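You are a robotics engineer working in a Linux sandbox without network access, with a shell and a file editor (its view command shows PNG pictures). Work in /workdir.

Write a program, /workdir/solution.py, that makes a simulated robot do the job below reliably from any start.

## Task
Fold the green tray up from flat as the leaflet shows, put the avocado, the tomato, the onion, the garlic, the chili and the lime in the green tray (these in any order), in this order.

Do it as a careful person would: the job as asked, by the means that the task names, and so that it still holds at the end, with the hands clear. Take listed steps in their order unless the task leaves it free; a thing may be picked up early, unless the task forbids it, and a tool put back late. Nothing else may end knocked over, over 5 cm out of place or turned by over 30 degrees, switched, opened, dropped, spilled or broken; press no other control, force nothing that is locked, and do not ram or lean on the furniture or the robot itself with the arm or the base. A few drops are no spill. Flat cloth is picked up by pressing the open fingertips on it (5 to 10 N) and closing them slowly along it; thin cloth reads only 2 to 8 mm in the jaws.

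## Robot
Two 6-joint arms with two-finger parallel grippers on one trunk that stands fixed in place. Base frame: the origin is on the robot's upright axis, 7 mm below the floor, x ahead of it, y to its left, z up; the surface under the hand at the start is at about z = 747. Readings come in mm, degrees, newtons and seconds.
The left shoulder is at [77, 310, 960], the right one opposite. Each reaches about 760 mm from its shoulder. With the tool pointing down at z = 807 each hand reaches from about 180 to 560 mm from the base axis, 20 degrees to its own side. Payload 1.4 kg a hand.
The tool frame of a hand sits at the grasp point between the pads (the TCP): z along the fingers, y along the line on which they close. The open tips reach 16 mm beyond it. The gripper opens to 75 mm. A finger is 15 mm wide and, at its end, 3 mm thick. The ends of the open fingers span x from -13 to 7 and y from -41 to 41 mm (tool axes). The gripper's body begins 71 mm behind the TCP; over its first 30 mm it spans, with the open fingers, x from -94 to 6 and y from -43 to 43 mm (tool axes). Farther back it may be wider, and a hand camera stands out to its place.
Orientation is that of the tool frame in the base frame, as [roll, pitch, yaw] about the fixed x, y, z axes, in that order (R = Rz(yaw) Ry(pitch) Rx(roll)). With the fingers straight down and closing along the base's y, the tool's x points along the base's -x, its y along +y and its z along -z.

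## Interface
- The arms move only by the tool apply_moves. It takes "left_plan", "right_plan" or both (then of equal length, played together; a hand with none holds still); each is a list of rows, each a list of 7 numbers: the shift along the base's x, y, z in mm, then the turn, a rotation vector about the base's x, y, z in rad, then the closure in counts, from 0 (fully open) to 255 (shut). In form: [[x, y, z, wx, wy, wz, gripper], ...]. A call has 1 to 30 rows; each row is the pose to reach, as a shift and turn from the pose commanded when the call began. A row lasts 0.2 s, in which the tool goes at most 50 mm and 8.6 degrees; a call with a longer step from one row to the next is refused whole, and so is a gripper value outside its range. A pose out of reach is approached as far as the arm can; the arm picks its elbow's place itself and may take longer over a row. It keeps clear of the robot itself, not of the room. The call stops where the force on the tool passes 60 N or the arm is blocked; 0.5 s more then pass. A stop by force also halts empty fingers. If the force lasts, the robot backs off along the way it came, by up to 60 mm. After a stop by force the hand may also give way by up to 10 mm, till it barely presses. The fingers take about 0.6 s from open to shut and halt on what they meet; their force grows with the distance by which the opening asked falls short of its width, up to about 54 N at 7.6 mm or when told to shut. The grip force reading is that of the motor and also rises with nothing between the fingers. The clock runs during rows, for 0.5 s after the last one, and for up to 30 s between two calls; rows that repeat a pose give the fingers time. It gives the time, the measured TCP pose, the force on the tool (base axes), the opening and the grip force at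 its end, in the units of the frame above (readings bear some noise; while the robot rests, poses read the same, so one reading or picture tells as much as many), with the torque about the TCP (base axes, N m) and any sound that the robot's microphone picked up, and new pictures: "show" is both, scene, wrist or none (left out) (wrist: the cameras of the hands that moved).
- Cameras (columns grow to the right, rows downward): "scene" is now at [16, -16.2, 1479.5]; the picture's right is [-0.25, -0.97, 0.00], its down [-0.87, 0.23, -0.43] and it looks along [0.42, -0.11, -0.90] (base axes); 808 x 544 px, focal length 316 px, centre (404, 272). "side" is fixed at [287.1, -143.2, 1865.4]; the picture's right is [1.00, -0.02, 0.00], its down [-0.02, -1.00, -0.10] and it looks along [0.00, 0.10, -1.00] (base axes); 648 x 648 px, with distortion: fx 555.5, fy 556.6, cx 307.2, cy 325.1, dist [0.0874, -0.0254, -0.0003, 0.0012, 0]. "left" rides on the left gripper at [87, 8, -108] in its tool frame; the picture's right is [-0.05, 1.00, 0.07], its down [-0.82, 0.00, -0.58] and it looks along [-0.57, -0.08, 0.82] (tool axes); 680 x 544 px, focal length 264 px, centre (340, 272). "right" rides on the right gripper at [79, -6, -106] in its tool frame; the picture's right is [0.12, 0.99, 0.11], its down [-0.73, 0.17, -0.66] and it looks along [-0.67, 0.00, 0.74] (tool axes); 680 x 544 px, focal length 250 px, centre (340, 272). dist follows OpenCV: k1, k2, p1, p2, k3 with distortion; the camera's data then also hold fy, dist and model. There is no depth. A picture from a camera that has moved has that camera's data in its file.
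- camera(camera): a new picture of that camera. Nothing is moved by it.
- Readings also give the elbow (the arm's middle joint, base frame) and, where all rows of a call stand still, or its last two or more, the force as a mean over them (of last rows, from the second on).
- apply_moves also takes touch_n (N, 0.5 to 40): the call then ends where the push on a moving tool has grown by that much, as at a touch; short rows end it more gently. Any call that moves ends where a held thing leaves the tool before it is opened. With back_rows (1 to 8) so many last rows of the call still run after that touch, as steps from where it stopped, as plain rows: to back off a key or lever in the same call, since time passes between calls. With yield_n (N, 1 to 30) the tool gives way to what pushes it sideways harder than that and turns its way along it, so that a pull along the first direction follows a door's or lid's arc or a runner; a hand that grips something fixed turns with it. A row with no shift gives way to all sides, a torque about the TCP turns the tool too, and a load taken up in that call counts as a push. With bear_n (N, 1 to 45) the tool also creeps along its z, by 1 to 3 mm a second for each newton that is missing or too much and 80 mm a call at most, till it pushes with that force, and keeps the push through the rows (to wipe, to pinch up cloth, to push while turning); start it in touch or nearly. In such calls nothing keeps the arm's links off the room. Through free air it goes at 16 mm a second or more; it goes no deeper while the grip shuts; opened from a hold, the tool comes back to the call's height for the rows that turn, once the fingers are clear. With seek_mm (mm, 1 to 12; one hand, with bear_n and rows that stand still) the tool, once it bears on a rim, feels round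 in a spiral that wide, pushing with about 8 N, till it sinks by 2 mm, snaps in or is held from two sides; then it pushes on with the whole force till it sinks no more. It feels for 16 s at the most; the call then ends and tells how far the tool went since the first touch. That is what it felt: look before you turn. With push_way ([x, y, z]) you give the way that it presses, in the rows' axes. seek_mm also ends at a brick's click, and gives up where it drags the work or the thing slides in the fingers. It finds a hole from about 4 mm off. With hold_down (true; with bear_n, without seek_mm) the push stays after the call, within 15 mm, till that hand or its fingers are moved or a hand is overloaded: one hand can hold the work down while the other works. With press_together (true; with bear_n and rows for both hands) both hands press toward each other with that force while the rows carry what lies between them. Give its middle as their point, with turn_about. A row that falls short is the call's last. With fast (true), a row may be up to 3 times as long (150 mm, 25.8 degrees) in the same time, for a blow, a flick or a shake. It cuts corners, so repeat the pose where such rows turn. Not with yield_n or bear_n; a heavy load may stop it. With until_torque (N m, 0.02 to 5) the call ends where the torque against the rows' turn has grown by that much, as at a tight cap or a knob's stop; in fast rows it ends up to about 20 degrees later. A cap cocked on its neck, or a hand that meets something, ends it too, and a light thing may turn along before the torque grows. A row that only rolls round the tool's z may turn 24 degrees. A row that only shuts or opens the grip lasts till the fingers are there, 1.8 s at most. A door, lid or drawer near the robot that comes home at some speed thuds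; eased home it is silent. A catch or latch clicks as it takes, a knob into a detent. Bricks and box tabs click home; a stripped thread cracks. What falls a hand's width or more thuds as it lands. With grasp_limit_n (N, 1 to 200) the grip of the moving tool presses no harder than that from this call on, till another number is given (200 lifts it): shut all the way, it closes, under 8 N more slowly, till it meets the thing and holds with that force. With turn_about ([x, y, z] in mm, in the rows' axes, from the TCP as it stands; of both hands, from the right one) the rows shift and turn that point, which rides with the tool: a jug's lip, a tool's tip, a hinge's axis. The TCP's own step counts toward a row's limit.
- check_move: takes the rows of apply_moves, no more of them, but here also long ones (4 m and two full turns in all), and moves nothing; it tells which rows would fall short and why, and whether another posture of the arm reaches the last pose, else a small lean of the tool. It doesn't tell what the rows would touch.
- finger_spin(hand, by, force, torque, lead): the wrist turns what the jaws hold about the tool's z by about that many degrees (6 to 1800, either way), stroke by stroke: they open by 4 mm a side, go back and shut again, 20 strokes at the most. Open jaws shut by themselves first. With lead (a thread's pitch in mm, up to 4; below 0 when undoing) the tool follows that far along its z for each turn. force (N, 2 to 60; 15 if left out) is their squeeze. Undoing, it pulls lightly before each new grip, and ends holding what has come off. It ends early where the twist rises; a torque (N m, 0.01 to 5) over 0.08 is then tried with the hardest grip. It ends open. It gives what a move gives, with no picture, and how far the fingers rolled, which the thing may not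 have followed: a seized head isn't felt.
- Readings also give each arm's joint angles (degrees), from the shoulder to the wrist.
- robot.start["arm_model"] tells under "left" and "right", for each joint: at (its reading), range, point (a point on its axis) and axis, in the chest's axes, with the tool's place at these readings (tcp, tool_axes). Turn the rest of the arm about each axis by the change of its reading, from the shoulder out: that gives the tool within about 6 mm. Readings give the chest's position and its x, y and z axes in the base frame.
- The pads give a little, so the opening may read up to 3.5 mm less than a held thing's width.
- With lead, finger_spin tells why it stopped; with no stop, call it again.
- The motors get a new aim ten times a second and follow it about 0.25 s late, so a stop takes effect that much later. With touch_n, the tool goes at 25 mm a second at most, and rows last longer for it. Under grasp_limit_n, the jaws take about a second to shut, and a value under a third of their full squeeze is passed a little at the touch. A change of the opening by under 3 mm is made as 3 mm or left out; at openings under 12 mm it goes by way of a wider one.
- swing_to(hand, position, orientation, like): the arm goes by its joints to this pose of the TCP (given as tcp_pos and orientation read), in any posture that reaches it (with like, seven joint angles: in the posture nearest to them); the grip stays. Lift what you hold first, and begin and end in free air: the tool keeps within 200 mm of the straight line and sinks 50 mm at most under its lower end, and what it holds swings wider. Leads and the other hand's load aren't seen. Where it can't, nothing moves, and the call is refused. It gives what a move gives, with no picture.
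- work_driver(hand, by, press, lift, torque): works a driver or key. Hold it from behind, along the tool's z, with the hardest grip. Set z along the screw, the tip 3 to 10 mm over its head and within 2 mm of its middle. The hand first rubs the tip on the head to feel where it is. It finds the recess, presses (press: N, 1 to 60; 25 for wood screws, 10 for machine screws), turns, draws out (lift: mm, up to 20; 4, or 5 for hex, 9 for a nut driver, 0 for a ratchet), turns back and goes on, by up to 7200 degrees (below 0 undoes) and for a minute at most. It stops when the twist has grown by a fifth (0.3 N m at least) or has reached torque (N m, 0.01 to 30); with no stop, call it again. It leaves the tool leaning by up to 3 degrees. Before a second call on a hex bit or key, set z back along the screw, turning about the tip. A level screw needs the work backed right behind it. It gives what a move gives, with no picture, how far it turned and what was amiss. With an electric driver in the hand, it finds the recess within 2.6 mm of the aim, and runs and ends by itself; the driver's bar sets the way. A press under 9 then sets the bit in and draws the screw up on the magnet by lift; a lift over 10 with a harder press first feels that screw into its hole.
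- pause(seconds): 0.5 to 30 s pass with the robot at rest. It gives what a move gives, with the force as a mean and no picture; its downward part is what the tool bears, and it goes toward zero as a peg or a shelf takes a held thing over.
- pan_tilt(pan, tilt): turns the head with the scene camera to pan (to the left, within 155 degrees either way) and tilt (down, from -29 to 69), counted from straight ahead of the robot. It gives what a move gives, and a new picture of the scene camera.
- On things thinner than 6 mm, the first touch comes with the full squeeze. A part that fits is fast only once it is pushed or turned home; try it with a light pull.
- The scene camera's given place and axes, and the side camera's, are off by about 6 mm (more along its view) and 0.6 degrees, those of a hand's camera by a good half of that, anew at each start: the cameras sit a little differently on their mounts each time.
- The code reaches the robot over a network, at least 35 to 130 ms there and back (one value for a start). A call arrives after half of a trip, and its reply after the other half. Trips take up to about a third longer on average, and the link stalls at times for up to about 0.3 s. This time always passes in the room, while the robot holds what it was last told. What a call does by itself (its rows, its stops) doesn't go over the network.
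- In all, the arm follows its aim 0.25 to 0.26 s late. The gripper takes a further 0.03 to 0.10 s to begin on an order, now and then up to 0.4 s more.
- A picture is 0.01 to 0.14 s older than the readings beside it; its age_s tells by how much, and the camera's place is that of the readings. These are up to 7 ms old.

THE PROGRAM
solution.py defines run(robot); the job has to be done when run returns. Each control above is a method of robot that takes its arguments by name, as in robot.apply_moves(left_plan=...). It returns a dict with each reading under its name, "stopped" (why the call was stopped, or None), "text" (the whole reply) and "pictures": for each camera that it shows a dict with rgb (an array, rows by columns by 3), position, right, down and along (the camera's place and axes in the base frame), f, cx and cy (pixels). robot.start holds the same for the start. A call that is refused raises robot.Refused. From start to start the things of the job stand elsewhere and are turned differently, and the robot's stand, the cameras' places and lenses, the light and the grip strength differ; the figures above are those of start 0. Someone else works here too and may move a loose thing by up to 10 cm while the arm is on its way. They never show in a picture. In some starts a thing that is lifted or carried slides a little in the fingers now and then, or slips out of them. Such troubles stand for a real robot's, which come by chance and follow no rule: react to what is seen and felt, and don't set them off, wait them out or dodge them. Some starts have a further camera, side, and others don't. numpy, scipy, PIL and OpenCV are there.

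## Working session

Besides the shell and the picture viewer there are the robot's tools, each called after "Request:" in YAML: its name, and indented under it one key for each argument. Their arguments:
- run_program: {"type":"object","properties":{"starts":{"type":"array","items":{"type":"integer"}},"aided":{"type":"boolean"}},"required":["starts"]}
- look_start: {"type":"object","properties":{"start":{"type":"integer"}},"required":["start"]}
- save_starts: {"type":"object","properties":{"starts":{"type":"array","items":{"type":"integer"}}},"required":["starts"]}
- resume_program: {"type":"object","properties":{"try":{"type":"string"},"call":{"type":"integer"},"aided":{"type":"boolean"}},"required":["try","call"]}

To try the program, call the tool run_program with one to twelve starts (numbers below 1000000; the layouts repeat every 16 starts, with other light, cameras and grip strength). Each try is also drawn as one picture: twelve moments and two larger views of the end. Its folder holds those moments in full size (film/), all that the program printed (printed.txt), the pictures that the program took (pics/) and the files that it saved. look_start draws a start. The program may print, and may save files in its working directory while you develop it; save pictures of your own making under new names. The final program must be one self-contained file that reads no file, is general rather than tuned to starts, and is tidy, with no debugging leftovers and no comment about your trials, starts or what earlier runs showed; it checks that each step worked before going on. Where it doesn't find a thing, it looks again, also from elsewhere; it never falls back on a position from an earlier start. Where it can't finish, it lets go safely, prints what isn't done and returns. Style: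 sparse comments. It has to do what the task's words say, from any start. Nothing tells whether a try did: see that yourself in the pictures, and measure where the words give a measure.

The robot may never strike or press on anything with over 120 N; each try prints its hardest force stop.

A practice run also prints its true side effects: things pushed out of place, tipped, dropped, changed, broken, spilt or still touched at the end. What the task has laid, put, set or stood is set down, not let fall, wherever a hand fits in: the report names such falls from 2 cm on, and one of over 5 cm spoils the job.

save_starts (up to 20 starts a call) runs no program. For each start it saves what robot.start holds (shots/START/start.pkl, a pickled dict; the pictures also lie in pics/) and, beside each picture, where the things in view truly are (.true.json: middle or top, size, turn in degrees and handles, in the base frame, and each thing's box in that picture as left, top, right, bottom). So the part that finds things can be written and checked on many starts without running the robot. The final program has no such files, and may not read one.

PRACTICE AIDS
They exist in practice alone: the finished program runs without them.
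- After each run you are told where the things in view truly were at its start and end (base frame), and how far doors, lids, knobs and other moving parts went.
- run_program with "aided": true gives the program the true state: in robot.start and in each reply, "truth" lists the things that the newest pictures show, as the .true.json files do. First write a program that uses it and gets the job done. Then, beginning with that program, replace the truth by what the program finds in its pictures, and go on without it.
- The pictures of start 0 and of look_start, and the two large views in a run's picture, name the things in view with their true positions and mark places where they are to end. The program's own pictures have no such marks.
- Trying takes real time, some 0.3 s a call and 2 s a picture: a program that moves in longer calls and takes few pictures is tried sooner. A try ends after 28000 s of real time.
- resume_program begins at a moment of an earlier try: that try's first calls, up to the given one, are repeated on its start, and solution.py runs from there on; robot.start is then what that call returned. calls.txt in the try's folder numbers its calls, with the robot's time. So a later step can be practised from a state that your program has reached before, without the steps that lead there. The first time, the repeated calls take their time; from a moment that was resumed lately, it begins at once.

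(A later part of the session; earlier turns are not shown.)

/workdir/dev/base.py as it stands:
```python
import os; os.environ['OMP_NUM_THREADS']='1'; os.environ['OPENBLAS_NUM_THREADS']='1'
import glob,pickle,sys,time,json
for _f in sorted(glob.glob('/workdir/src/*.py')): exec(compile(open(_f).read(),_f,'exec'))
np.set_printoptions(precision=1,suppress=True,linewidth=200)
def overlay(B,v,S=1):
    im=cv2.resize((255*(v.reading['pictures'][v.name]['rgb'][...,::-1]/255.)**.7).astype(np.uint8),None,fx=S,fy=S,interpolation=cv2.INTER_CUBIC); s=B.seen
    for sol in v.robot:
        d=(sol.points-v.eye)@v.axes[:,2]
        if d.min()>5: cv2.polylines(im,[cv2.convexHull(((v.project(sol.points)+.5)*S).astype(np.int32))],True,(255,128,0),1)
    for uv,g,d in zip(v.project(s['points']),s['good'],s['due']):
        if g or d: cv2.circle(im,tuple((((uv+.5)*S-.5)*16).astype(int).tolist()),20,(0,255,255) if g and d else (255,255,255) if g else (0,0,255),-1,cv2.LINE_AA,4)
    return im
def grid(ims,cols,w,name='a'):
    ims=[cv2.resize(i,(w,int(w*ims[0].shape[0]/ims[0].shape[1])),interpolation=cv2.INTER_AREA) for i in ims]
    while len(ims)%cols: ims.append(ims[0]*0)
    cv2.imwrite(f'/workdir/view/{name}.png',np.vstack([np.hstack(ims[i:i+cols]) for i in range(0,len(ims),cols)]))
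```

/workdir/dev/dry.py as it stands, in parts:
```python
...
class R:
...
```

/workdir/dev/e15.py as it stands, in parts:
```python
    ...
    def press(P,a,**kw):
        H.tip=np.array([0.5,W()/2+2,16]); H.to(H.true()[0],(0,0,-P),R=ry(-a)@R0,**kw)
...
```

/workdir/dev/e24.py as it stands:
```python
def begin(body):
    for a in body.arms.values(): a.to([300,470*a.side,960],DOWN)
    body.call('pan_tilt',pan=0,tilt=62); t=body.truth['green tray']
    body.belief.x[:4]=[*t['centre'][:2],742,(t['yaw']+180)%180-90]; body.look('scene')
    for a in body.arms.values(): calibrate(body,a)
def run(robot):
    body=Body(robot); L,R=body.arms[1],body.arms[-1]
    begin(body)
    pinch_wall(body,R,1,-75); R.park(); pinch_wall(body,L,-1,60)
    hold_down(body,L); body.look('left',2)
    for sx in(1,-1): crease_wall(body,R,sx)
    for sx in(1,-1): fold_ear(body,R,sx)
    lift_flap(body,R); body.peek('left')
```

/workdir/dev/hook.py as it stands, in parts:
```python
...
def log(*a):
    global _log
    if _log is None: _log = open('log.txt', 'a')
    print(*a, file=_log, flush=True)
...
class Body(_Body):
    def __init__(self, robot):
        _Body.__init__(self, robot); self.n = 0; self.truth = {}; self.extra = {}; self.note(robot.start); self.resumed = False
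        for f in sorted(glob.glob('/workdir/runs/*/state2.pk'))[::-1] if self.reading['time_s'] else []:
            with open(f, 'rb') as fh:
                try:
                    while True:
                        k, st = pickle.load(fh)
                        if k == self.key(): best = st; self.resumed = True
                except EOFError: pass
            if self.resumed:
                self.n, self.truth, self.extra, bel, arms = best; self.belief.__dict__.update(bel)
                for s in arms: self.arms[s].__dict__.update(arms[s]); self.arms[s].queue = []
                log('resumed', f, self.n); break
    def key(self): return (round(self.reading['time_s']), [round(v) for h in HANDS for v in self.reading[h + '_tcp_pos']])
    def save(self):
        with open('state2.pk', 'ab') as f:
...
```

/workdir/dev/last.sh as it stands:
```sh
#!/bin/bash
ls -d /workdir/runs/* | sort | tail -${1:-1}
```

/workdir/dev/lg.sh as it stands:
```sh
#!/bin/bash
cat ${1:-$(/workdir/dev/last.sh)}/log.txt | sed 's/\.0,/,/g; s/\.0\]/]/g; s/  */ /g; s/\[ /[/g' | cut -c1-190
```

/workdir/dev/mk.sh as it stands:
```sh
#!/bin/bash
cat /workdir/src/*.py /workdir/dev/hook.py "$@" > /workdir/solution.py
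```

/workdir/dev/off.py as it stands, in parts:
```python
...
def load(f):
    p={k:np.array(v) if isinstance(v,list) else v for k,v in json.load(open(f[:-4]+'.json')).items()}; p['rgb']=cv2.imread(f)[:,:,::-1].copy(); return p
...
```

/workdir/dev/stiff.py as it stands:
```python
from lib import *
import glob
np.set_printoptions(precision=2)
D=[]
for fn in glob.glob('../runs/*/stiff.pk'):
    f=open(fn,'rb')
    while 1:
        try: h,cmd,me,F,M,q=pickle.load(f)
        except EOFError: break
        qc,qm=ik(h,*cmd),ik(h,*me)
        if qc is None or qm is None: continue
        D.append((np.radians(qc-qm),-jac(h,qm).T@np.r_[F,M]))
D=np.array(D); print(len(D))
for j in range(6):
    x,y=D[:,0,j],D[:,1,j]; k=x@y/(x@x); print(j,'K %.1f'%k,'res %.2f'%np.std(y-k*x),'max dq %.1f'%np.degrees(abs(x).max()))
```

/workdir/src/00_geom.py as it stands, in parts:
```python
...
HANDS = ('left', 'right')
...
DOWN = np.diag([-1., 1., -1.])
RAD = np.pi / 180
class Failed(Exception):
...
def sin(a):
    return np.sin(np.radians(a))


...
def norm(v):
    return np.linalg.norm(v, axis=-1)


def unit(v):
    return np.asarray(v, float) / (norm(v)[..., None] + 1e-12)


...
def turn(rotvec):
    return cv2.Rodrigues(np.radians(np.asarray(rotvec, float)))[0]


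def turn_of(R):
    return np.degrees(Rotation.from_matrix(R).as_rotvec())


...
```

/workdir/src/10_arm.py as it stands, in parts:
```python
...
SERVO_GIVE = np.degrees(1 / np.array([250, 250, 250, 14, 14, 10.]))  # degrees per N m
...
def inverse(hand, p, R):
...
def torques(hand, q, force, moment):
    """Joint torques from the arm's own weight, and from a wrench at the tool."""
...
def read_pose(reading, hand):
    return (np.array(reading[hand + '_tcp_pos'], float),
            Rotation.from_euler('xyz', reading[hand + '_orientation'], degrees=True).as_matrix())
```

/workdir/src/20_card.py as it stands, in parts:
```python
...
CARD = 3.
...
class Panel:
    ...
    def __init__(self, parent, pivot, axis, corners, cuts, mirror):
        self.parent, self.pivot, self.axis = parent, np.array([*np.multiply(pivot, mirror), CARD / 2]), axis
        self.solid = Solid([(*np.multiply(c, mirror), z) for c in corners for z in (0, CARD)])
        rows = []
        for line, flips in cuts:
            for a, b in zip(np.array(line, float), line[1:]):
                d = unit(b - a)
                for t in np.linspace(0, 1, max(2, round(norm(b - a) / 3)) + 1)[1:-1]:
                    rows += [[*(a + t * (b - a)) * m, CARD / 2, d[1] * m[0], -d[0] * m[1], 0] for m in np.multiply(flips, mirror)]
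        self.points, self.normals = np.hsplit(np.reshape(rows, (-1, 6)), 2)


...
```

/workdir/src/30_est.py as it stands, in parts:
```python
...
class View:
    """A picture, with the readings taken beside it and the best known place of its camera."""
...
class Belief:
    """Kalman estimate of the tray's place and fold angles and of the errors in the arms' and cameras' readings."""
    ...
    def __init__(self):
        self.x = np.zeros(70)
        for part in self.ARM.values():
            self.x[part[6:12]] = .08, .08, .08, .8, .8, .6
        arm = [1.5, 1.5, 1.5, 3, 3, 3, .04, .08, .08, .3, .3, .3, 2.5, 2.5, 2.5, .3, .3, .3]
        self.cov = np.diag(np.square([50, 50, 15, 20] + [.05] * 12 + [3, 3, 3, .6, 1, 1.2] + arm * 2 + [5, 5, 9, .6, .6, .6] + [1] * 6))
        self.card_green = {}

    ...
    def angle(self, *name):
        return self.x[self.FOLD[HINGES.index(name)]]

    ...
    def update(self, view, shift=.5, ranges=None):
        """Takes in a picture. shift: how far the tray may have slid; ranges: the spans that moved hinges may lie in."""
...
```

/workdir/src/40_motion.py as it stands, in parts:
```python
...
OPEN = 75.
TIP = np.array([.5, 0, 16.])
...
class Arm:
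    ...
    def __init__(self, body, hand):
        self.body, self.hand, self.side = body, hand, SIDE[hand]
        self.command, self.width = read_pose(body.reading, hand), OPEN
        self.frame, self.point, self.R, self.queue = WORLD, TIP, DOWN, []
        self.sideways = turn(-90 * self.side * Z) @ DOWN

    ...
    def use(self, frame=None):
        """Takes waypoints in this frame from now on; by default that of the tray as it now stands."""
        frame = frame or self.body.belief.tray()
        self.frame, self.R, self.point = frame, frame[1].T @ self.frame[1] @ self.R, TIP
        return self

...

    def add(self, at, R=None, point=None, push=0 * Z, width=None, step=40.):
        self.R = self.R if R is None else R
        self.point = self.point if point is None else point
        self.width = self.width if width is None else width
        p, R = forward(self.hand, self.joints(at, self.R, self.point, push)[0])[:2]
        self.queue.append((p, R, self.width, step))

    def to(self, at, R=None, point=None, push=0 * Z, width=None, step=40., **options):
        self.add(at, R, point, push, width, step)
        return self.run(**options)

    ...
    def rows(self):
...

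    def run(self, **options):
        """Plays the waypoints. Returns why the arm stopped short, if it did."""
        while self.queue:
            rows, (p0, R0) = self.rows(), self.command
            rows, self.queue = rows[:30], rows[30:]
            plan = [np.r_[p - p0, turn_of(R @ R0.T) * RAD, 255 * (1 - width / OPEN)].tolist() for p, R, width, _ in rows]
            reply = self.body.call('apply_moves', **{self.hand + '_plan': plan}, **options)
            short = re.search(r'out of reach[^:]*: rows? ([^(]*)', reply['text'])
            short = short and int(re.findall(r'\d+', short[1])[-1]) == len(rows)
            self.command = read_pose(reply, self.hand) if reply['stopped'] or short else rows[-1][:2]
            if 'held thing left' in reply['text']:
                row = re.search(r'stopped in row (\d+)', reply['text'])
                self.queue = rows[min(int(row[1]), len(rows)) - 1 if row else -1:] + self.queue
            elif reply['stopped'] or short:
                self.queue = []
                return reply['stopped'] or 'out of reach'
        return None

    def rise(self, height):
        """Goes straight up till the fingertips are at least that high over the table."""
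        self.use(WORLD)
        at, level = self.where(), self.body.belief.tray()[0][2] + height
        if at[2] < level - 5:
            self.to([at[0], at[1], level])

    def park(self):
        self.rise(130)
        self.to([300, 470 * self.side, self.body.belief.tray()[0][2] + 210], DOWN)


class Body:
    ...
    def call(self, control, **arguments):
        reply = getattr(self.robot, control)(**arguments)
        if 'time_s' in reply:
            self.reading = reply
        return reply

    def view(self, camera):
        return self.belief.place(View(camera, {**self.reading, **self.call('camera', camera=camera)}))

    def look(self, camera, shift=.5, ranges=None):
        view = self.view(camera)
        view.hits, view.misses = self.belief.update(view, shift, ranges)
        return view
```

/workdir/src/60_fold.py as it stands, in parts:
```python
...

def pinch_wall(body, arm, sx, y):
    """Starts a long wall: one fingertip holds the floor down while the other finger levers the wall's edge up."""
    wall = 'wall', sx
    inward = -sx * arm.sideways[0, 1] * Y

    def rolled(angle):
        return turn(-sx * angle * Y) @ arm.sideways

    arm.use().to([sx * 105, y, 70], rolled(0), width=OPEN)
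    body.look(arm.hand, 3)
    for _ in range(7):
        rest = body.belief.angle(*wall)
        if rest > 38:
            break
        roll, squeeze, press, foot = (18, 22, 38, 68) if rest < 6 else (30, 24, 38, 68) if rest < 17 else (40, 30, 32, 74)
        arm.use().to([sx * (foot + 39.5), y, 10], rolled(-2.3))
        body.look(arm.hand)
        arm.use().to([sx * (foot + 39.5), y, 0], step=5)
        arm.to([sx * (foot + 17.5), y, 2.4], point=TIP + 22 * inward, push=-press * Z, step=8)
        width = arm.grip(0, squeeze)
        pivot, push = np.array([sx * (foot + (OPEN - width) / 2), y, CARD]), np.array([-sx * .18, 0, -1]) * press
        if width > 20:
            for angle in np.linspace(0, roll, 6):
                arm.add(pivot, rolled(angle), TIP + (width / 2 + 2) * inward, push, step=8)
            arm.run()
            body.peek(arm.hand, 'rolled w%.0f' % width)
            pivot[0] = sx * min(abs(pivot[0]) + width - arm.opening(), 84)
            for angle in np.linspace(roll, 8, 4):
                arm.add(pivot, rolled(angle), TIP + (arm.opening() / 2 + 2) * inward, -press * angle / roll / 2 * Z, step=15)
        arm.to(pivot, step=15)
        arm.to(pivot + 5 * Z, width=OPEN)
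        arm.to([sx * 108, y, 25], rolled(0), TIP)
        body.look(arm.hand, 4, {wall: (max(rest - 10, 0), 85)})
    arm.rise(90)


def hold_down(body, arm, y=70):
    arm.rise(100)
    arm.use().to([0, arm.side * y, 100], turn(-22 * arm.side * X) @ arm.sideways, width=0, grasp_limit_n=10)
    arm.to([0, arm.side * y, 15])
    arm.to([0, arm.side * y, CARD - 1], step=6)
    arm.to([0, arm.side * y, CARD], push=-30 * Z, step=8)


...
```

```bash
cd /workdir; dev/lg.sh
```

```text
#4 begin s 459/44 T[380 -16 749 5]
#6 calibrate l 481/15 T[372 -14 745 5] tip[-1 92 122] w0 F[-2 0 0]
#8 calibrate l 302/14 T[368 -16 752 5] tip[-2 20 61] w0 F[2 0 -1]
#10 calibrate l 330/60 T[366 -15 753 5] tip[3 128 69] w0 F[0 -1 0]
#12 calibrate l 225/26 T[366 -14 754 5] tip[6 -1 62] w0 F[2 -1 0]
#14 calibrate l 312/20 T[365 -15 755 5] tip[4 109 73] w0 F[1 -2 -1]
#16 calibrate l 230/18 T[365 -14 755 5] tip[-20 61 53] w0 F[-4 3 0]
#18 calibrate l 303/21 T[365 -15 755 5] tip[5 59 33] w0 F[2 -2 -1]
#22 calibrate r 338/3 T[370 -15 755 5] tip[-9 -77 123] w0 F[-3 -2 0]
#24 calibrate r 264/4 T[369 -15 754 5] tip[-4 -20 61] w0 F[2 1 -1]
#26 calibrate r 322/21 T[370 -15 753 5] tip[-27 -141 71] w0 F[4 2 -2]
#28 calibrate r 250/12 T[370 -15 754 5] tip[-2 0 70] w0 F[-1 -2 0]
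#30 calibrate r 294/18 T[370 -15 754 5] tip[-5 -109 81] w0 F[2 1 -1]
#32 calibrate r 192/10 T[371 -16 753 5] tip[-56 -72 62] w0 F[-4 -1 1]
#34 calibrate r 284/4 T[370 -16 753 5] tip[-5 -58 42] w0 F[3 2 -1]
#38 pinch_wall r 247/5 T[369 -16 753 5] tip[105 -74 71] w75 F[-4 -2 -2]
#40 pinch_wall r 206/1 T[370 -16 752 5] tip[106 -75 11] w75 F[-3 -1 1]
#45 rolled w70 r B(27) tip[69 -78 3] w68 F[7 2 55]
#49 pinch_wall r 186/4 B10(9) T[369 -16 752 5] tip[107 -74 25] w74 F[-5 -2 0]
#51 pinch_wall r 198/1 T[370 -16 752 5] tip[106 -76 10] w74 F[-3 -1 0]
#56 rolled w68 r B(53) tip[73 -79 4] w62 F[4 3 55]
 #57 stopped in row 6 (right hand): the force on the tool passed its limit at 60 N (the readings are from after the stop); the commanded pose is now the measured one
#60 pinch_wall r 143/7 B33(23) T[365 -14 752 2] tip[103 -77 13] w74 F[4 2 0]
#62 pinch_wall r 140/2 B28(23) T[361 -14 752 2] tip[103 -78 3] w74 F[-4 0 6]
 #66 stopped in row 6 (right hand): the force on the tool passed its limit at 64 N (the readings are from after the stop); the commanded pose is now the measured one
#67 rolled w53 r tip[84 -78 5] w57 F[-2 2 20]
#71 pinch_wall r 147/0 B29(30) T[363 -11 752 0] tip[99 -75 14] w74 F[-3 -1 0]
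#73 pinch_wall r 160/1 T[363 -11 752 0] tip[103 -76 2] w74 F[-5 -2 4]
 #77 stopped in row 6 (right hand): the force on the tool passed its limit at 63 N (the readings are from after the stop); the commanded pose is now the measured one
#78 rolled w54 r tip[83 -78 4] w58 F[1 -1 15]
#82 pinch_wall r 138/1 B38(34) T[360 -7 752 -3] tip[105 -73 14] w75 F[-4 -2 1]
#87 pinch_wall l 254/8 T[359 -7 752 -3] tip[-102 59 70] w75 F[-2 2 0]
#89 pinch_wall l 209/11 T[359 -7 752 -3] tip[-105 60 9] w75 F[0 1 1]
 #91 left hand OOR: row 3 (row 3: the arm would meet the robot's body; short by 4.0 mm and 1.0 degrees)
#94 rolled w71 l F(26) tip[-71 67 3] w69 F[-13 1 31]
#98 pinch_wall l 221/1 F10(8) T[363 -9 752 -3] tip[-99 66 34] w75 F[2 -2 -2]
#100 pinch_wall l 197/2 T[363 -9 752 -3] tip[-93 66 20] w75 F[0 1 2]
#107 pinch_wall l 209/3 F8(7) T[360 -8 752 -2] tip[-89 66 33] w74 F[0 1 1]
#109 pinch_wall l 195/2 T[360 -8 752 -2] tip[-93 64 20] w74 F[0 1 1]
#116 pinch_wall l 213/3 F9(7) T[358 -7 752 -1] tip[-92 65 35] w75 F[-2 2 1]
#118 pinch_wall l 198/2 T[358 -7 752 -1] tip[-93 65 20] w75 F[0 1 0]
#125 pinch_wall l 211/3 F10(7) T[356 -6 752 0] tip[-89 66 36] w74 F[0 1 -2]
#127 pinch_wall l 196/2 T[356 -6 752 -1] tip[-91 65 22] w74 F[1 -1 1]
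#134 pinch_wall l 212/3 F9(7) T[353 -5 752 1] tip[-87 66 35] w75 F[1 -1 -2]
#136 pinch_wall l 196/2 T[352 -5 752 1] tip[-91 65 22] w75 F[1 0 2]
 #138 left hand OOR: row 5 (row 5: the arm would meet the robot's body; short by 7.0 mm and 2.0 degrees)
 #140 left hand OOR: row 2 (row 2: the arm would meet the robot's body; short by 6.0 mm and 0.0 degrees)
 #141 left hand OOR: row 1 (row 1: the arm would meet the robot's body; short by 12.0 mm and 1.0 degrees)
#143 pinch_wall l 8/159 F47(7) T[352 -5 752 1] tip[-140 56 15] w75 F[0 0 -2]
 #149 stopped in row 6 (left hand): the force on the tool passed its limit at 72 N (the readings are from after the stop); the commanded pose is now the measured one
#150 run l 49/191 F38(7) T[355 -5 752 -1] tip[-20 63 4] w0 F[1 4 24]
#153 creased r B(5) tip[48 -106 1] w0 F[12 -2 10]
#155 crease_wall r 14/191 B60(19) rb-5(-0) F39(7) T[354 -5 752 -1] tip[104 -96 74] w0 F[-1 -1 -1]
 #158 right hand OOR: row 28 (row 28: the arm would meet the other arm; short by 4.0 mm and 1.0 degrees)
#159 creased r tip[-33 -81 8] w0 F[1 0 0]
#161 crease_wall r 0/215 B60(19) F60 rf-5(-0) T[354 -5 752 -1] tip[-111 -98 85] w0 F[0 1 -1]
#165 fold_ear r 15/314 B60(19) rb42(-0) F34(7) T[354 -6 752 -1] tip[70 -171 94] w0 F[0 0 0]
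#169 fold_ear r 1/286 B60(19) rb42(-0) rf45 T[354 -6 752 -1] tip[-88 -171 94] w0 F[0 0 -2]
#172 lift_flap r 20/193 B60(19) rb42(-0) T[352 -5 752 -1] tip[3 -256 27] w36 F[0 -1 1]
#176 lift_flap r 4/223 B60(20) rb42(0) Ro30(-0) Rt20(0) T[352 -4 752 0] tip[2 -207 58] w36 F[0 1 -1]
#178 lift_flap r 1/145 B60(14) rb42(-1) F32 Ro20 Rt15(0) T[352 -4 752 0] tip[-1 -257 7] w36 F[-1 2 3]
#180 lift_flap r 1/181 B60(19) rb42(1) F32(7) Ro65 Rt55 T[352 -4 752 0] tip[2 -82 78] w36 F[-2 -1 1]
#182 lift_flap r 2/186 B60(19) rb42(1) F32(7) Ro40 Rt35 T[352 -4 752 0] tip[0 -208 114] w36 F[0 0 -1]
#183 l tip[-21 66 3] w0 F[1 5 25]
```

```bash
cd /workdir; grep -h -A1 "roll [0-9]" runs/02[6-9]*/log.txt runs/030*/log.txt | grep -v "^--" | sed -z 's/\n      tip/ tip/g' | sed 's/  */ /g; s/| tray.*tip/tip/' | tail -12; cd dev; python3 stiff.py; cat > e25.py <<'E'
def run(robot):
    body=Body(robot); L,R=body.arms[1],body.arms[-1]; D=[]
    def rec(a,tag):
        v=body.look(a.hand,.05,tag=tag); B=body.belief; D.append((a.hand,a.command,{k:x for k,x in body.reading.items() if k!='pictures'},B.x.copy()))
    for a,at,Rr in ((R,[60,-75],R.sideways),(R,[60,-75],turn(-30*Y)@R.sideways),(R,[0,-100],DOWN),(R,[0,-70],turn(22*X)@R.sideways)):
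        a.rise(60); a.use().to([*at,60],Rr,width=0); a.to([*at,10]); rec(a,'free'); a.to([*at,3],step=4); rec(a,'0')
        for F in ((0,0,-10),(0,0,-30),(8,0,-30),(0,8,-30)): a.to([*at,3],push=np.array(F,float),step=8); rec(a,str(F))
        body.call('pause',seconds=3); rec(a,'later'); a.to([*at,5])
    log(body.belief.x[body.belief.ARM['right']]*10)
    pickle.dump(D,open('press.pk','wb'))
E
./mk.sh e25.py; python3 dry.py 0 1
```

```text
#12 roll 18 w68: B=27 tip [ 57.8 -73.9 -2.9] tilt [ -0.9 -17.7] 104 F [ 3.6 -0.2 36.2]
#22 roll 30 w54: B=45 tip [ 65.8 -72.7 -7.2] tilt [ -2.6 -29.8] 48 F [ 8.7 -0.2 23.5]
#32 roll 45 w32: B=80 tip [ 74. -81.7 -10.4] tilt [ -0.4 -40.2] 0 F [ 2.6 -0.3 33.7]
#44 roll 45 w3: B=126 tip [ 75.7 -86.1 -16.8] tilt [ 1.2 -36.5] 0 F [-4.9 12.7 37.2]
#61 roll 18 w0: B=70 tip [-96.5 67.5 6.1] tilt [ 1. -16.7] 76 F [-8.2 3.2 12.8]
#71 roll 30 w0: B=70 tip [-110. 76.1 -0.4] tilt [ -2. -28.7] 60 F [ 2.3 -0.1 40.6]
#81 roll 45 w0: B=70 tip [-122.9 74.2 5.5] tilt [1. 4.5] 30 F [-0.7 -1.6 20.7]
#93 roll 45 w0: B=69 tip [-30.2 61. -8.7] tilt [ -4.8 -30.7] 84 F [-5.3 1.3 9.2]
#17 roll 18 w0: B=70 tip [-56.8 62.6 -2.3] tilt [ -1.4 -10.8] 77 F [ 1.8 1.7 29.7]
#10 roll 18 w70: F=28 B=70 tip [-64.1 60.1 0.8] tilt [ 0. -15.5] 37 F [-4. -0.4 30.8]
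#20 roll 30 w58: F=45 B=69 tip [-73.2 60.3 -7.9] tilt [ -1. -26.] 13 F [-5.8 -0.1 25.8]
#30 roll 45 w28: F=83 B=69 tip [-86.8 59.6 -1. ] tilt [ -2.2 -39.8] 10 F [ 1.7 -1.7 33.6]
18
0 K 240.0 res 0.33 max dq 0.6
1 K 101.4 res 0.70 max dq 0.4
2 K -6.9 res 0.78 max dq 0.4
3 K 14.3 res 0.39 max dq 4.5
4 K 14.2 res 0.14 max dq 4.0
5 K 9.2 res 0.08 max dq 1.3
dry ok
```

Request:
resume_program:
  try: "044_start0"
  call: 34
  aided: true

```text
start 0: the program ran to its end; ended at 115 s after 70 calls; force stops 14, the hardest at 90 N; side effects: kit tray front is still touched; picture: runs/045_start0/film.png
truly, at the start (base frame, mm): green tray middle [370.0, -15.0, 748.0], turned -85.0 degrees; avocado middle [597.0, 242.0, 775.0], turned 74.0 degrees; green tray inside top [374.0, -14.0, 750.0], turned -85.0 degrees; tomato middle [350.0, -342.0, 767.0], turned -90.0 degrees; onion middle [455.0, -477.0, 772.0], turned -125.0 degrees; garlic middle [223.0, -307.0, 768.0], turned -151.0 degrees; chili middle [387.0, 342.0, 758.0], turned -102.0 degrees; lime middle [492.0, 311.0, 770.0], turned 25.0 degrees; green tray right front ear middle [272.0, -192.0, 748.0], turned to 0.0 degrees (shut 90.0, open 0.0); green tray right outer wall middle [383.0, -174.0, 748.0], turned to 0.0 degrees (shut 90.0, open 0.0); green tray right wall top middle [385.0, -204.0, 748.0], turned to 0.0 degrees (shut 90.0, open 0.0); green tray front wall middle [257.0, -24.0, 748.0], turned to 0.0 degrees (shut 90.0, open 0.0); green tray right inner wall middle [388.0, -233.0, 748.0], turned to 0.0 degrees (shut 90.0, open 0.0); green tray left inner wall middle [352.0, 204.0, 748.0], turned to 0.0 degrees (shut 90.0, open 0.0); green tray right back ear middle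 [495.0, -174.0, 748.0], turned to 0.0 degrees (shut 90.0, open 0.0); green tray left wall top middle [354.0, 175.0, 748.0], turned to 0.0 degrees (shut 90.0, open 0.0)
truly, at the end (base frame, mm): green tray middle [392.0, -27.0, 748.0], turned -84.0 degrees; avocado middle [597.0, 242.0, 775.0], turned 74.0 degrees; green tray inside top [396.0, -26.0, 750.0], turned -84.0 degrees; tomato middle [350.0, -342.0, 767.0], turned -90.0 degrees; onion middle [455.0, -477.0, 772.0], turned -125.0 degrees; garlic middle [223.0, -307.0, 768.0], turned -151.0 degrees; chili middle [387.0, 342.0, 758.0], turned -102.0 degrees; lime middle [492.0, 311.0, 770.0], turned 25.0 degrees; green tray front wall middle [279.0, -39.0, 748.0], turned to -0.0 degrees (shut 90.0, open 0.0); green tray right outer wall middle [409.0, -186.0, 748.0], turned to 0.1 degrees (shut 90.0, open 0.0); green tray right front ear middle [298.0, -207.0, 748.0], turned to 0.1 degrees (shut 90.0, open 0.0); green tray right wall top middle [412.0, -216.0, 748.0], turned to -0.0 degrees (shut 90.0, open 0.0); green tray right inner wall middle [415.0, -245.0, 749.0], turned to 0.0 degrees (shut 90.0, open 0.0); green tray back wall middle [505.0, -15.0, 748.0], turned to -0.0 degrees (shut 90.0, open 0.0); green tray right back ear middle [521.0, -183.0, 748.0], turned to 0.0 degrees (shut 90.0, open 0.0); green tray left outer wall middle [375.0, 132.0, 749.0], turned to 0.6 degrees (shut 90.0, open 0.0)
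truly, parts that move: green tray right front ear turns from 90 (shut) to 0 (open) degrees: 0 at the start, 0 to 0.1 on the way, 0.1 at the end; green tray right outer wall turns from 90 (shut) to 0 (open) degrees: 0 at the start, 0 to 0.1 on the way, 0.1 at the end; green tray right wall top turns from 90 (shut) to 0 (open) degrees: 0 at the start, 0 to 0 on the way, -0 at the end; green tray front wall turns from 90 (shut) to 0 (open) degrees: 0 at the start, 0 to 0.1 on the way, -0 at the end; green tray right inner wall turns from 90 (shut) to 0 (open) degrees: 0 at the start, 0 to 0 on the way, 0 at the end; green tray left inner wall turns from 90 (shut) to 0 (open) degrees: 0 at the start, 0 to 0 on the way, 0 at the end; green tray right back ear turns from 90 (shut) to 0 (open) degrees: 0 at the start, 0 to 0 on the way, 0 at the end; green tray left wall top turns from 90 (shut) to 0 (open) degrees: 0 at the start, 0 to 0 on the way, 0 at the end
```

```bash
cd /workdir; dev/lg.sh | sed 's/T\[[^]]*\]//'; cat > /tmp/t.py <<'E'
exec(open('/workdir/dev/base.py').read())
np.set_printoptions(precision=2)
D=pickle.load(open(glob.glob('/workdir/runs/*/press.pk')[-1],'rb')); A=[]
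for h,cmd,r,x in D:
    q=inverse(h,*read_pose(r,h)); A.append((q-inverse(h,*cmd),torques(h,q,r[h+'_wrist_force'],r[h+'_moment'])[1]))
A=np.array(A)
for j in range(6):
    d,t=A[:,0,j],A[:,1,j]; k=d@t/(t@t); print(j,'give %.2f (model %.2f) res %.2f maxT %.1f'%(k,SERVO_GIVE[j],np.std(d-k*t),abs(t).max()))
E
python3 /tmp/t.py
```

```text
 #1 stopped in row 4 (right hand): the force on the tool passed its limit at 75 N (the readings are from after the stop); the commanded pose is now the measured one
 #2 stopped in row 3 (right hand): the force on the tool passed its limit at 73 N (the readings are from after the stop); the commanded pose is now the measured one
#3 free r 85/176  tip[352 -85 744] w0 F[1 1 6]
 #4 stopped in row 9 (right hand): the force on the tool passed its limit at 71 N (the readings are from after the stop); the commanded pose is now the measured one
#5 0 r 0/271  tip[351 -85 744] w0 F[0 -1 6]
 #6 stopped in row 5 (right hand): the force on the tool passed its limit at 79 N (the readings are from after the stop); the commanded pose is now the measured one
#7 (0, 0, -10) r 3/272  tip[352 -88 744] w0 F[1 1 7]
 #8 stopped in row 5 (right hand): the force on the tool passed its limit at 85 N (the readings are from after the stop); the commanded pose is now the measured one
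#9 (0, 0, -30) r 0/272  tip[352 -88 743] w0 F[1 3 5]
 #10 stopped in row 5 (right hand): the force on the tool passed its limit at 79 N (the readings are from after the stop); the commanded pose is now the measured one
#11 (8, 0, -30) r 0/266  tip[353 -88 744] w0 F[1 3 5]
 #12 stopped in row 5 (right hand): the force on the tool passed its limit at 75 N (the readings are from after the stop); the commanded pose is now the measured one
#13 (0, 8, -30) r 0/280  tip[352 -90 743] w0 F[-1 1 6]
#15 later r 0/283  tip[351 -90 743] w0 F[1 0 2]
 #16 stopped in row 3 (right hand): the force on the tool passed its limit at 81 N (the readings are from after the stop); the commanded pose is now the measured one
 #17 stopped in row 3 (right hand): the force on the tool passed its limit at 82 N (the readings are from after the stop); the commanded pose is now the measured one
 #18 right hand OOR: row 3 (row 3: the arm would meet the robot's body; short by 15.0 mm and 0.0 degrees) | stopped in row 3 (right hand): the force on the tool passed its lim
#19 free r 1/160  tip[364 -98 739] w0 F[-1 0 2]
 #20 right hand OOR: row 19 (row 19: the arm would meet the robot's body; short by 4.0 mm and 0.0 degrees)
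 #21 right hand OOR: row 1 (row 1: the arm would meet the robot's body; short by 4.0 mm and 0.0 degrees)
 #22 right hand OOR: row 1 (row 1: the arm would meet the robot's body; short by 4.0 mm and 0.0 degrees)
 #23 right hand OOR: row 1 (row 1: the arm would meet the robot's body; short by 4.0 mm and 0.0 degrees)
 #24 right hand OOR: row 1 (row 1: the arm would meet the robot's body; short by 4.0 mm and 0.0 degrees)
#25 0 r 0/0  tip[374 -101 743] w0 F[-21 2 43]
 #26 right hand OOR: row 1 (row 1: the arm would meet the robot's body; short by 3.0 mm and 1.0 degrees)
#27 (0, 0, -10) r 0/0  tip[374 -101 742] w0 F[-26 3 46]
 #28 right hand OOR: row 4 (row 4: the arm would meet the robot's body; short by 8.0 mm and 2.0 degrees) | stopped in row 5 (right hand): the arm was blocked (hand on somethin
#29 (0, 0, -30) r 0/0  tip[373 -103 740] w0 F[0 -1 4]
 #30 right hand OOR: row 2 (row 2: the arm would meet the robot's body; short by 4.0 mm and 0.0 degrees)
 #31 right hand OOR: row 1 (row 1: the arm would meet the robot's body; short by 8.0 mm and 0.0 degrees)
 #32 right hand OOR: row 1 (row 1: the arm would meet the robot's body; short by 8.0 mm and 0.0 degrees)
#33 (8, 0, -30) r 0/0  tip[375 -103 742] w0 F[-2 0 12]
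 #34 right hand OOR: row 8 (row 8: the arm would meet the robot's body; short by 7.0 mm and 1.0 degrees)
#35 (0, 8, -30) r 0/0  tip[354 -76 743] w0 F[3 -6 10]
#37 later r 0/0  tip[354 -74 743] w0 F[3 -4 8]
 #38 right hand OOR: row 3 (row 3: the arm would meet the robot's body; short by 27.0 mm and 7.0 degrees)
 #39 right hand OOR: row 9 (row 9: the arm would meet the robot's body; short by 6.0 mm and 6.0 degrees)
#41 free r 0/0  tip[372 -100 751] w0 F[3 15 36]
#43 0 r 0/0  tip[373 -99 751] w0 F[3 16 36]
#45 (0, 0, -10) r 0/0  tip[372 -98 751] w0 F[-6 25 46]
 #46 stopped in row 3 (right hand): the force on the tool passed its limit at 71 N (the readings are from after the stop); the commanded pose is now the measured one
#47 (0, 0, -30) r 0/0  tip[372 -110 747] w0 F[-1 0 7]
 #48 stopped in row 12 (right hand): the force on the tool passed its limit at 64 N (the readings are from after the stop); the commanded pose is now the measured one
#49 (8, 0, -30) r 0/0  tip[375 -116 747] w0 F[1 -1 5]
 #50 stopped in row 10 (right hand): the force on the tool passed its limit at 64 N (the readings are from after the stop); the commanded pose is now the measured one
#51 (0, 8, -30) r 0/0  tip[374 -116 758] w0 F[1 1 1]
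#53 later r 0/0  tip[372 -117 760] w0 F[1 1 8]
 #54 right hand OOR: row 3 (row 3: the arm would meet the robot's body; short by 15.0 mm and 2.0 degrees) | stopped in row 4 (right hand): the force on the tool passed its lim
 #55 right hand OOR: row 1 (row 1: the arm would meet the robot's body; short by 14.0 mm and 2.0 degrees) | the right forearm leant on something, up to 7 N
#57 free r 0/0  tip[366 -114 781] w1 F[7 12 26]
#59 0 r 0/0  tip[366 -115 781] w1 F[6 13 26]
 #60 right hand OOR: row 2 (row 2: the arm would meet the robot's body; short by 7.0 mm and 1.0 degrees)
#61 (0, 0, -10) r 0/0  tip[366 -117 779] w1 F[3 14 26]
 #62 right hand OOR: row 1 (row 1: the arm would meet the robot's body; short by 4.0 mm and 1.0 degrees)
#63 (0, 0, -30) r 0/0  tip[366 -118 779] w1 F[3 17 32]
 #64 right hand OOR: row 1 (row 1: the arm would meet the robot's body; short by 7.0 mm and 2.0 degrees)
#65 (8, 0, -30) r 0/0  tip[365 -119 779] w1 F[1 16 31]
 #66 right hand OOR: row 2 (row 2: the arm would meet the robot's body; short by 6.0 mm and 1.0 degrees)
#67 (0, 8, -30) r 0/0  tip[365 -118 782] w1 F[7 7 26]
#69 later r 0/0  tip[365 -118 782] w1 F[6 7 26]
 #70 right hand OOR: row 1 (row 1: the arm would meet the robot's body; short by 12.0 mm and 2.0 degrees)
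[-0.5 -0.1 -0.9 -6.6 2.7 -10.6 0.8 0.8 0.8 8.1 8. 6. -0. 0.1 0.7 0.1 -0.1 -0.1]
0 give -8.15 (model 0.23) res 22.11 maxT 8.2
1 give 9.33 (model 0.23) res 34.63 maxT 17.9
2 give -12.45 (model 0.23) res 49.79 maxT 11.3
3 give 13.03 (model 4.09) res 23.02 maxT 1.8
4 give 17.49 (model 4.09) res 28.23 maxT 4.0
5 give 44.94 (model 5.73) res 28.52 maxT 0.9
```

```bash
cd /workdir; rm -rf runs/045_start0/state2.pk runs/045_start0/press.pk; python3 - <<'E'
s=open('dev/hook.py').read()
s=s.replace("if k == self.key(): best = st; self.resumed = True","if abs(k[0] - self.reading['time_s']) < 1.2 and np.abs(np.subtract(k[1], self.key()[1])).max() < 2: best = st; self.resumed = True")
s=s.replace("log('resumed', f, self.n); break\n","log('resumed', f, self.n); break\n        assert self.resumed or not self.reading['time_s']\n")
s=s.replace("return (round(self.reading['time_s']),","return (self.reading['time_s'],")
open('dev/hook.py','w').write(s)
s=open('src/40_motion.py').read()
s=s.replace('''            short = re.search(r'out of reach[^:]*: rows? ([^(]*)', reply['text'])
            short = short and int(re.findall(r'\\d+', short[1])[-1]) == len(rows)
            self.command = read_pose(reply, self.hand) if reply['stopped'] or short else rows[-1][:2]
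''','''            self.command = read_pose(reply, self.hand) if reply['stopped'] else rows[-1][:2]
            self.adrift |= bool(reply['stopped']) or 'out of reach' in reply['text']
''').replace('''            elif reply['stopped'] or short:
                self.queue = []
                return reply['stopped'] or 'out of reach'
        return None
''','''            elif reply['stopped']:
                self.queue = []
                if 'touch_n' not in options:
                    raise Failed('the %s arm was stopped: %s' % (self.hand, reply['stopped']))
                return True
        return False
''').replace("Returns why the arm stopped short, if it did.","Returns whether a touch that was asked for ended them.").replace('''            self.to([at[0], at[1], level])
''','''            self.to([at[0], at[1], level])
        if self.adrift:
            self.command, self.adrift = read_pose(self.body.reading, self.hand), False
''').replace("self.command, self.width = read_pose(body.reading, hand), OPEN","self.command, self.width, self.adrift = read_pose(body.reading, hand), OPEN, False")
open('src/40_motion.py','w').write(s)
E
cd dev; cat > lg.sh <<'E'
#!/bin/bash
cat ${1:-$(/workdir/dev/last.sh)}/log.txt | grep -v " calibrate \| begin " | sed 's/\.0,/,/g; s/\.0\]/]/g; s/  */ /g; s/\[ /[/g; s/ (the readings are.*//; s/the force on the tool passed its limit at//; s/the arm would meet//' | cut -c1-150 | head -${2:-70}
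E
./mk.sh e25.py
```

```text
(no output)
```

Request:
resume_program:
  try: "044_start0"
  call: 34
  aided: true

```text
start 0: the program ran to its end; ended at 110 s after 68 calls; force stops 0; side effects: kit tray is still touched; picture: runs/046_start0/film.png
truly, at the start (base frame, mm): green tray middle [370.0, -15.0, 748.0], turned -85.0 degrees; avocado middle [597.0, 242.0, 775.0], turned 74.0 degrees; green tray inside top [374.0, -14.0, 750.0], turned -85.0 degrees; tomato middle [350.0, -342.0, 767.0], turned -90.0 degrees; onion middle [455.0, -477.0, 772.0], turned -125.0 degrees; garlic middle [223.0, -307.0, 768.0], turned -151.0 degrees; chili middle [387.0, 342.0, 758.0], turned -102.0 degrees; lime middle [492.0, 311.0, 770.0], turned 25.0 degrees; green tray right front ear middle [272.0, -192.0, 748.0], turned to 0.0 degrees (shut 90.0, open 0.0); green tray right outer wall middle [383.0, -174.0, 748.0], turned to 0.0 degrees (shut 90.0, open 0.0); green tray right wall top middle [385.0, -204.0, 748.0], turned to 0.0 degrees (shut 90.0, open 0.0); green tray front wall middle [257.0, -24.0, 748.0], turned to 0.0 degrees (shut 90.0, open 0.0); green tray right inner wall middle [388.0, -233.0, 748.0], turned to 0.0 degrees (shut 90.0, open 0.0); green tray left inner wall middle [352.0, 204.0, 748.0], turned to 0.0 degrees (shut 90.0, open 0.0); green tray right back ear middle [495.0, -174.0, 748.0], turned to 0.0 degrees (shut 90.0, open 0.0); green tray left wall top middle [354.0, 175.0, 748.0], turned to 0.0 degrees (shut 90.0, open 0.0)
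truly, at the end (base frame, mm): green tray middle [370.0, -14.0, 748.0], turned -85.0 degrees; avocado middle [597.0, 242.0, 775.0], turned 74.0 degrees; green tray inside top [374.0, -14.0, 750.0], turned -85.0 degrees; tomato middle [350.0, -342.0, 767.0], turned -90.0 degrees; onion middle [455.0, -477.0, 772.0], turned -125.0 degrees; garlic middle [223.0, -307.0, 768.0], turned -151.0 degrees; chili middle [387.0, 342.0, 758.0], turned -102.0 degrees; lime middle [492.0, 311.0, 770.0], turned 25.0 degrees; green tray right outer wall middle [383.0, -174.0, 748.0], turned to 0.0 degrees (shut 90.0, open 0.0); green tray right wall top middle [385.0, -204.0, 748.0], turned to -0.0 degrees (shut 90.0, open 0.0); green tray front wall middle [257.0, -24.0, 748.0], turned to 0.0 degrees (shut 90.0, open 0.0); green tray back wall middle [482.0, -5.0, 748.0], turned to 0.0 degrees (shut 90.0, open 0.0); green tray right inner wall middle [388.0, -233.0, 748.0], turned to -0.0 degrees (shut 90.0, open 0.0); green tray right front ear middle [272.0, -192.0, 748.0], turned to 0.0 degrees (shut 90.0, open 0.0); green tray right back ear middle [495.0, -174.0, 748.0], turned to 0.0 degrees (shut 90.0, open 0.0); green tray left outer wall middle [357.0, 145.0, 748.0], turned to 0.0 degrees (shut 90.0, open 0.0)
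truly, parts that move: green tray right front ear turns from 90 (shut) to 0 (open) degrees: 0 at the start, 0 to 0 on the way, 0 at the end; green tray right outer wall turns from 90 (shut) to 0 (open) degrees: 0 at the start, 0 to 0 on the way, 0 at the end; green tray right wall top turns from 90 (shut) to 0 (open) degrees: 0 at the start, 0 to 0 on the way, -0 at the end; green tray front wall turns from 90 (shut) to 0 (open) degrees: 0 at the start, 0 to 0 on the way, 0 at the end; green tray right inner wall turns from 90 (shut) to 0 (open) degrees: 0 at the start, 0 to 0 on the way, -0 at the end; green tray left inner wall turns from 90 (shut) to 0 (open) degrees: 0 at the start, 0 to 0 on the way, 0 at the end; green tray right back ear turns from 90 (shut) to 0 (open) degrees: 0 at the start, 0 to 0 on the way, 0 at the end; green tray left wall top turns from 90 (shut) to 0 (open) degrees: 0 at the start, 0 to 0 on the way, 0 at the end
```

```bash
cd /workdir; dev/lg.sh | sed 's/T\[[^]]*\]//'; python3 /tmp/t.py
```

```text
resumed /workdir/runs/044_start0/state2.pk 34
#38 free r 205/0  tip[61 -75 11] w0 F[-1 0 2]
#40 0 r 199/0  tip[60 -75 3] w0 F[0 -1 1]
#42 (0, 0, -10) r 203/0  tip[60 -75 3] w0 F[0 2 17]
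#44 (0, 0, -30) r 186/0  tip[60 -77 1] w0 F[2 1 37]
#46 (8, 0, -30) r 185/0  tip[59 -76 2] w0 F[-9 1 37]
#48 (0, 8, -30) r 190/0  tip[59 -77 1] w0 F[1 -6 37]
#50 later r 193/0  tip[59 -77 2] w0 F[1 -5 37]
#55 free r 156/11  tip[60 -75 11] w0 F[-1 0 2]
#57 0 r 156/8  tip[60 -75 5] w0 F[0 0 1]
#59 (0, 0, -10) r 152/8  tip[60 -75 4] w0 F[-1 0 13]
#61 (0, 0, -30) r 145/9  tip[60 -77 2] w0 F[-3 -1 36]
#63 (8, 0, -30) r 143/10  tip[59 -76 2] w0 F[-11 2 32]
#65 (0, 8, -30) r 150/7  tip[60 -76 2] w0 F[-1 -7 35]
#67 later r 150/8  tip[59 -76 2] w0 F[-1 -8 34]
#72 free r 152/21  tip[1 -100 10] w0 F[0 1 2]
#74 0 r 142/20  tip[1 -100 3] w0 F[-2 0 1]
#76 (0, 0, -10) r 143/20  tip[1 -100 3] w0 F[-2 0 18]
#78 (0, 0, -30) r 140/19  tip[0 -101 3] w0 F[4 1 39]
#80 (8, 0, -30) r 136/20  tip[-1 -101 2] w0 F[-7 1 36]
#82 (0, 8, -30) r 133/21  tip[-2 -101 2] w0 F[0 -9 36]
#84 later r 137/21  tip[-1 -101 2] w0 F[2 -8 37]
#89 free r 269/11  tip[1 -70 12] w0 F[0 0 2]
#91 0 r 265/10  tip[0 -70 5] w0 F[-1 -1 3]
#93 (0, 0, -10) r 269/11  tip[1 -70 5] w0 F[0 -1 20]
#95 (0, 0, -30) r 250/11  tip[0 -71 4] w0 F[-3 -1 44]
#97 (8, 0, -30) r 242/10  tip[0 -71 4] w0 F[-10 1 40]
#99 (0, 8, -30) r 266/10  tip[0 -70 4] w0 F[-1 -8 44]
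#101 later r 265/10  tip[0 -71 4] w0 F[0 -9 44]
[21.2 -9.3 5.9 -31.2 -5.3 -38.9 0.9 0.7 0.8 3.6 4. 5.6 50.6 -7.2 -15.5 -1.8 -0.7 -0.5]
0 give 0.16 (model 0.23) res 0.08 maxT 3.1
1 give 0.14 (model 0.23) res 0.15 maxT 15.5
2 give 0.18 (model 0.23) res 0.27 maxT 7.8
3 give 3.74 (model 4.09) res 1.36 maxT 3.4
4 give 4.37 (model 4.09) res 0.61 maxT 3.8
5 give 6.36 (model 5.73) res 0.41 maxT 0.6
```

```bash
cd /workdir; sed -i 's/^SERVO_GIVE = .*/SERVO_GIVE = np.array([.16, .14, .17, 4., 4.1, 6.])  # degrees per N m/' src/10_arm.py; sed -i 's/= .08, .08, .08, .8, .8, .6/= .08, .08, .08, .45, .45, .5/; s/.04, .08, .08, .3, .3, .3, 2.5/.03, .03, .03, .12, .12, .2, 2.5/' src/30_est.py; cat > dev/ov.py <<'E'
# ov.py RUN n1 n2 ... : redo these looks and draw them
exec(open('/workdir/dev/base.py').read())
def redo(run,n):
    cam,r,shift,ranges,(x,cov,cg)=pickle.load(open(f'{run}/look{n:03d}.pk','rb')); p=r['pictures'][cam]; p['rgb']=cv2.imdecode(p['rgb'],1)
    B=Belief(); B.x,B.cov,B.card_green=x,cov,cg; v=View(cam,r); t=time.time(); g=B.update(v,shift,ranges)
    print(n,*g,B.x[:4],B.x[B.FOLD],'sd',np.sqrt(np.diag(B.cov))[B.FOLD].round(),'%.1fs'%(time.time()-t)); return B,v
if __name__=='__main__':
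    run=sorted(glob.glob('/workdir/runs/'+sys.argv[1]+('' if '_' in sys.argv[1] else '*')))[0]
    ims=[overlay(*redo(run,int(n))) for n in sys.argv[2:]]; c=min(len(ims),3 if len(ims)!=4 else 2); grid(ims,c,min(680,1440//c))
E
python3 dev/ov.py 044 49 60 62 | sed 's/  */ /g'
```

```text
49 186 4 [369.2 -16.4 752.3 5. ] [ 9.7 0.1 0.1 -0. 0. 0. -0.2 0.1 0. -0.1 0.1 0.1] sd [7. 0. 0. 0. 0. 0. 0. 0. 0. 0. 0. 0.] 0.4s
60 143 7 [364.7 -14.2 752.1 2.3] [33.4 0.1 0.2 -0. 0. 0. -0.1 0.1 0. -0.1 0.1 0.1] sd [5. 0. 0. 0. 0. 0. 0. 0. 0. 0. 0. 0.] 0.3s
62 140 2 [361.4 -14.3 751.9 2.2] [27.7 0.1 0.2 -0. 0. 0. -0.1 0.1 0. -0.1 0.1 0.1] sd [5. 0. 0. 0. 0. 0. 0. 0. 0. 0. 0. 0.] 0.1s
```

View /workdir/view/a.png

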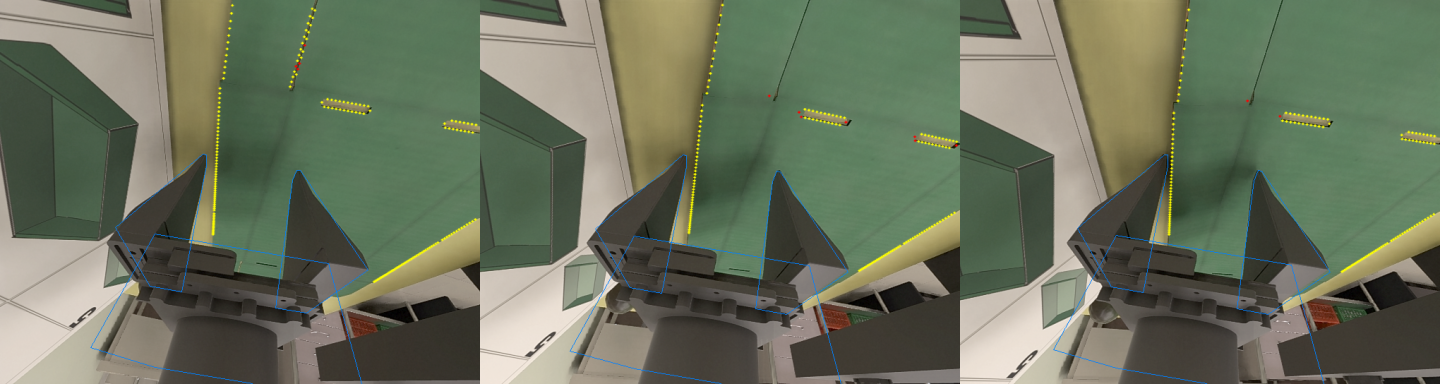

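```bash
cd /workdir; python3 - <<'E'
s=open('src/20_card.py').read()
s=s.replace("max(2, round(norm(b - a) / 3)) + 1","max(5, round(norm(b - a) / 3)) + 1")
open('src/20_card.py','w').write(s)
s=open('src/40_motion.py').read()
s=s.replace('''            rows, (p0, R0) = self.rows(), self.command
            rows, self.queue = rows[:30], rows[30:]
            plan = [np.r_[p - p0, turn_of(R @ R0.T) * RAD, 255 * (1 - width / OPEN)].tolist() for p, R, width, _ in rows]
            reply = self.body.call('apply_moves', **{self.hand + '_plan': plan}, **options)
            self.command = read_pose(reply, self.hand) if reply['stopped'] else rows[-1][:2]
            self.adrift |= bool(reply['stopped']) or 'out of reach' in reply['text']
''','''            rows = self.rows()
            rows, self.queue = rows[:30], rows[30:]
            reply = self.body.call('apply_moves', **self.plan(rows), **options)
            self.played(rows, reply)
''').replace('''    def run(self, **options):''','''    def plan(self, rows):
        p0, R0 = self.command
        return {self.hand + '_plan': [np.r_[p - p0, turn_of(R @ R0.T) * RAD, 255 * (1 - width / OPEN)].tolist()
                                      for p, R, width, _ in rows]}

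    def played(self, rows, reply):
        self.command = read_pose(reply, self.hand) if reply['stopped'] else rows[-1][:2]
        self.adrift |= bool(reply['stopped']) or 'out of reach' in reply['text']

    def run(self, **options):''').replace('''    def add(self, at''','''    def reaching(self, at, R=DOWN):
        """The orientation R, leant away from the shoulder as far as it takes to reach a point in the room."""
        away = np.array([at[0] - 60, at[1] - 300 * self.side, 0])
        return turn(np.clip((norm(away) - 435) / 4, 0, 55) * np.cross(unit(away), Z)) @ R

    def add(self, at''').replace('''    def view(self, camera):''','''    def run_both(self):
        """Plays both arms' waypoints together, one to a row."""
        arms = list(self.arms.values())
        rows = [arm.queue for arm in arms]
        for arm in arms:
            arm.queue = []
        for i in range(0, len(rows[0]), 30):
            reply = self.call('apply_moves', **arms[0].plan(rows[0][i:i + 30]), **arms[1].plan(rows[1][i:i + 30]))
            for arm, own in zip(arms, rows):
                arm.played(own[i:i + 30], reply)
            if reply['stopped']:
                raise Failed('the arms were stopped: %s' % reply['stopped'])

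    def view(self, camera):''')
open('src/40_motion.py','w').write(s)
s=open('src/60_fold.py').read()
s=s.replace('''def pinch_wall(''','''def slide_blank(body, goals, press=10):
    """Slides the blank through places (x, y, yaw) with a fingertip on each end."""
    belief = body.belief
    path = [belief.x[[0, 1, 3]]]
    for goal in goals:
        path += list(np.linspace(path[-1], goal, int(norm((goal - path[-1]) * [1, 1, 3]) / 6) + 2)[1:])
    tracks = {}
    for s, arm in body.arms.items():
        ahead = np.mean([x - s * 160 * sin(yaw) for x, _, yaw in path])
        spot = np.array([np.clip(370 - ahead, -60, 60), s * 160, CARD])
        track = tracks[s] = [np.array([x, y, belief.x[2]]) + turn(yaw * Z) @ spot for x, y, yaw in path]
        arm.rise(90)
        arm.add(track[0] + 90 * Z, arm.reaching(track[0]), width=0)
        arm.add(track[0] + 12 * Z)
        arm.add(track[0], step=5)
        arm.to(track[0], push=-press * Z, step=5, grasp_limit_n=10)
    for s, track in tracks.items():
        for last, at in zip(track, track[1:] + track[-1:] * 2):
            body.arms[s].add(at, body.arms[s].reaching(at), push=press * (.3 * unit(at - last) - Z))
    body.run_both()
    for s, track in tracks.items():
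        for height in (0, 10, 45, 90):
            body.arms[s].add(track[-1] + height * Z)
    body.run_both()
    belief.x[[0, 1, 3]] = path[-1]
    body.look('scene', 20)
    for hand in HANDS:
        body.look(hand, 2)


def pinch_wall(''')
s=s.replace('''        arm.use().to([sx * (foot + 39.5), y, 10], rolled(-2.3))
''','''        arm.use().add([sx * (foot + 39.5), y, 65], rolled(-2.3))
        arm.to([sx * (foot + 39.5), y, 10])
''').replace('''        arm.to([sx * 108, y, 25], rolled(0), TIP)
''','''        arm.add([sx * 108, y, 25], rolled(0), TIP)
        arm.add([sx * 108, y, 65])
        arm.to([sx * 20, y, 55])
''').replace("arm.use().to([sx * 105, y, 70], rolled(0), width=OPEN)","arm.use().to([sx * 40, y, 80], rolled(0), width=OPEN)")
open('src/60_fold.py','w').write(s)
s=open('dev/e24.py').read()
s=s.replace("    pinch_wall(body,R,1","    slide_blank(body,[np.array([385,-15,0])]); L.park()\n    pinch_wall(body,R,1").replace("    hold_down","    assert body.belief.angle('wall',-1)>30\n    hold_down")
open('dev/e24.py','w').write(s)
E
cd dev; ./mk.sh e24.py; python3 dry.py 0
```

```text
dry ok
```

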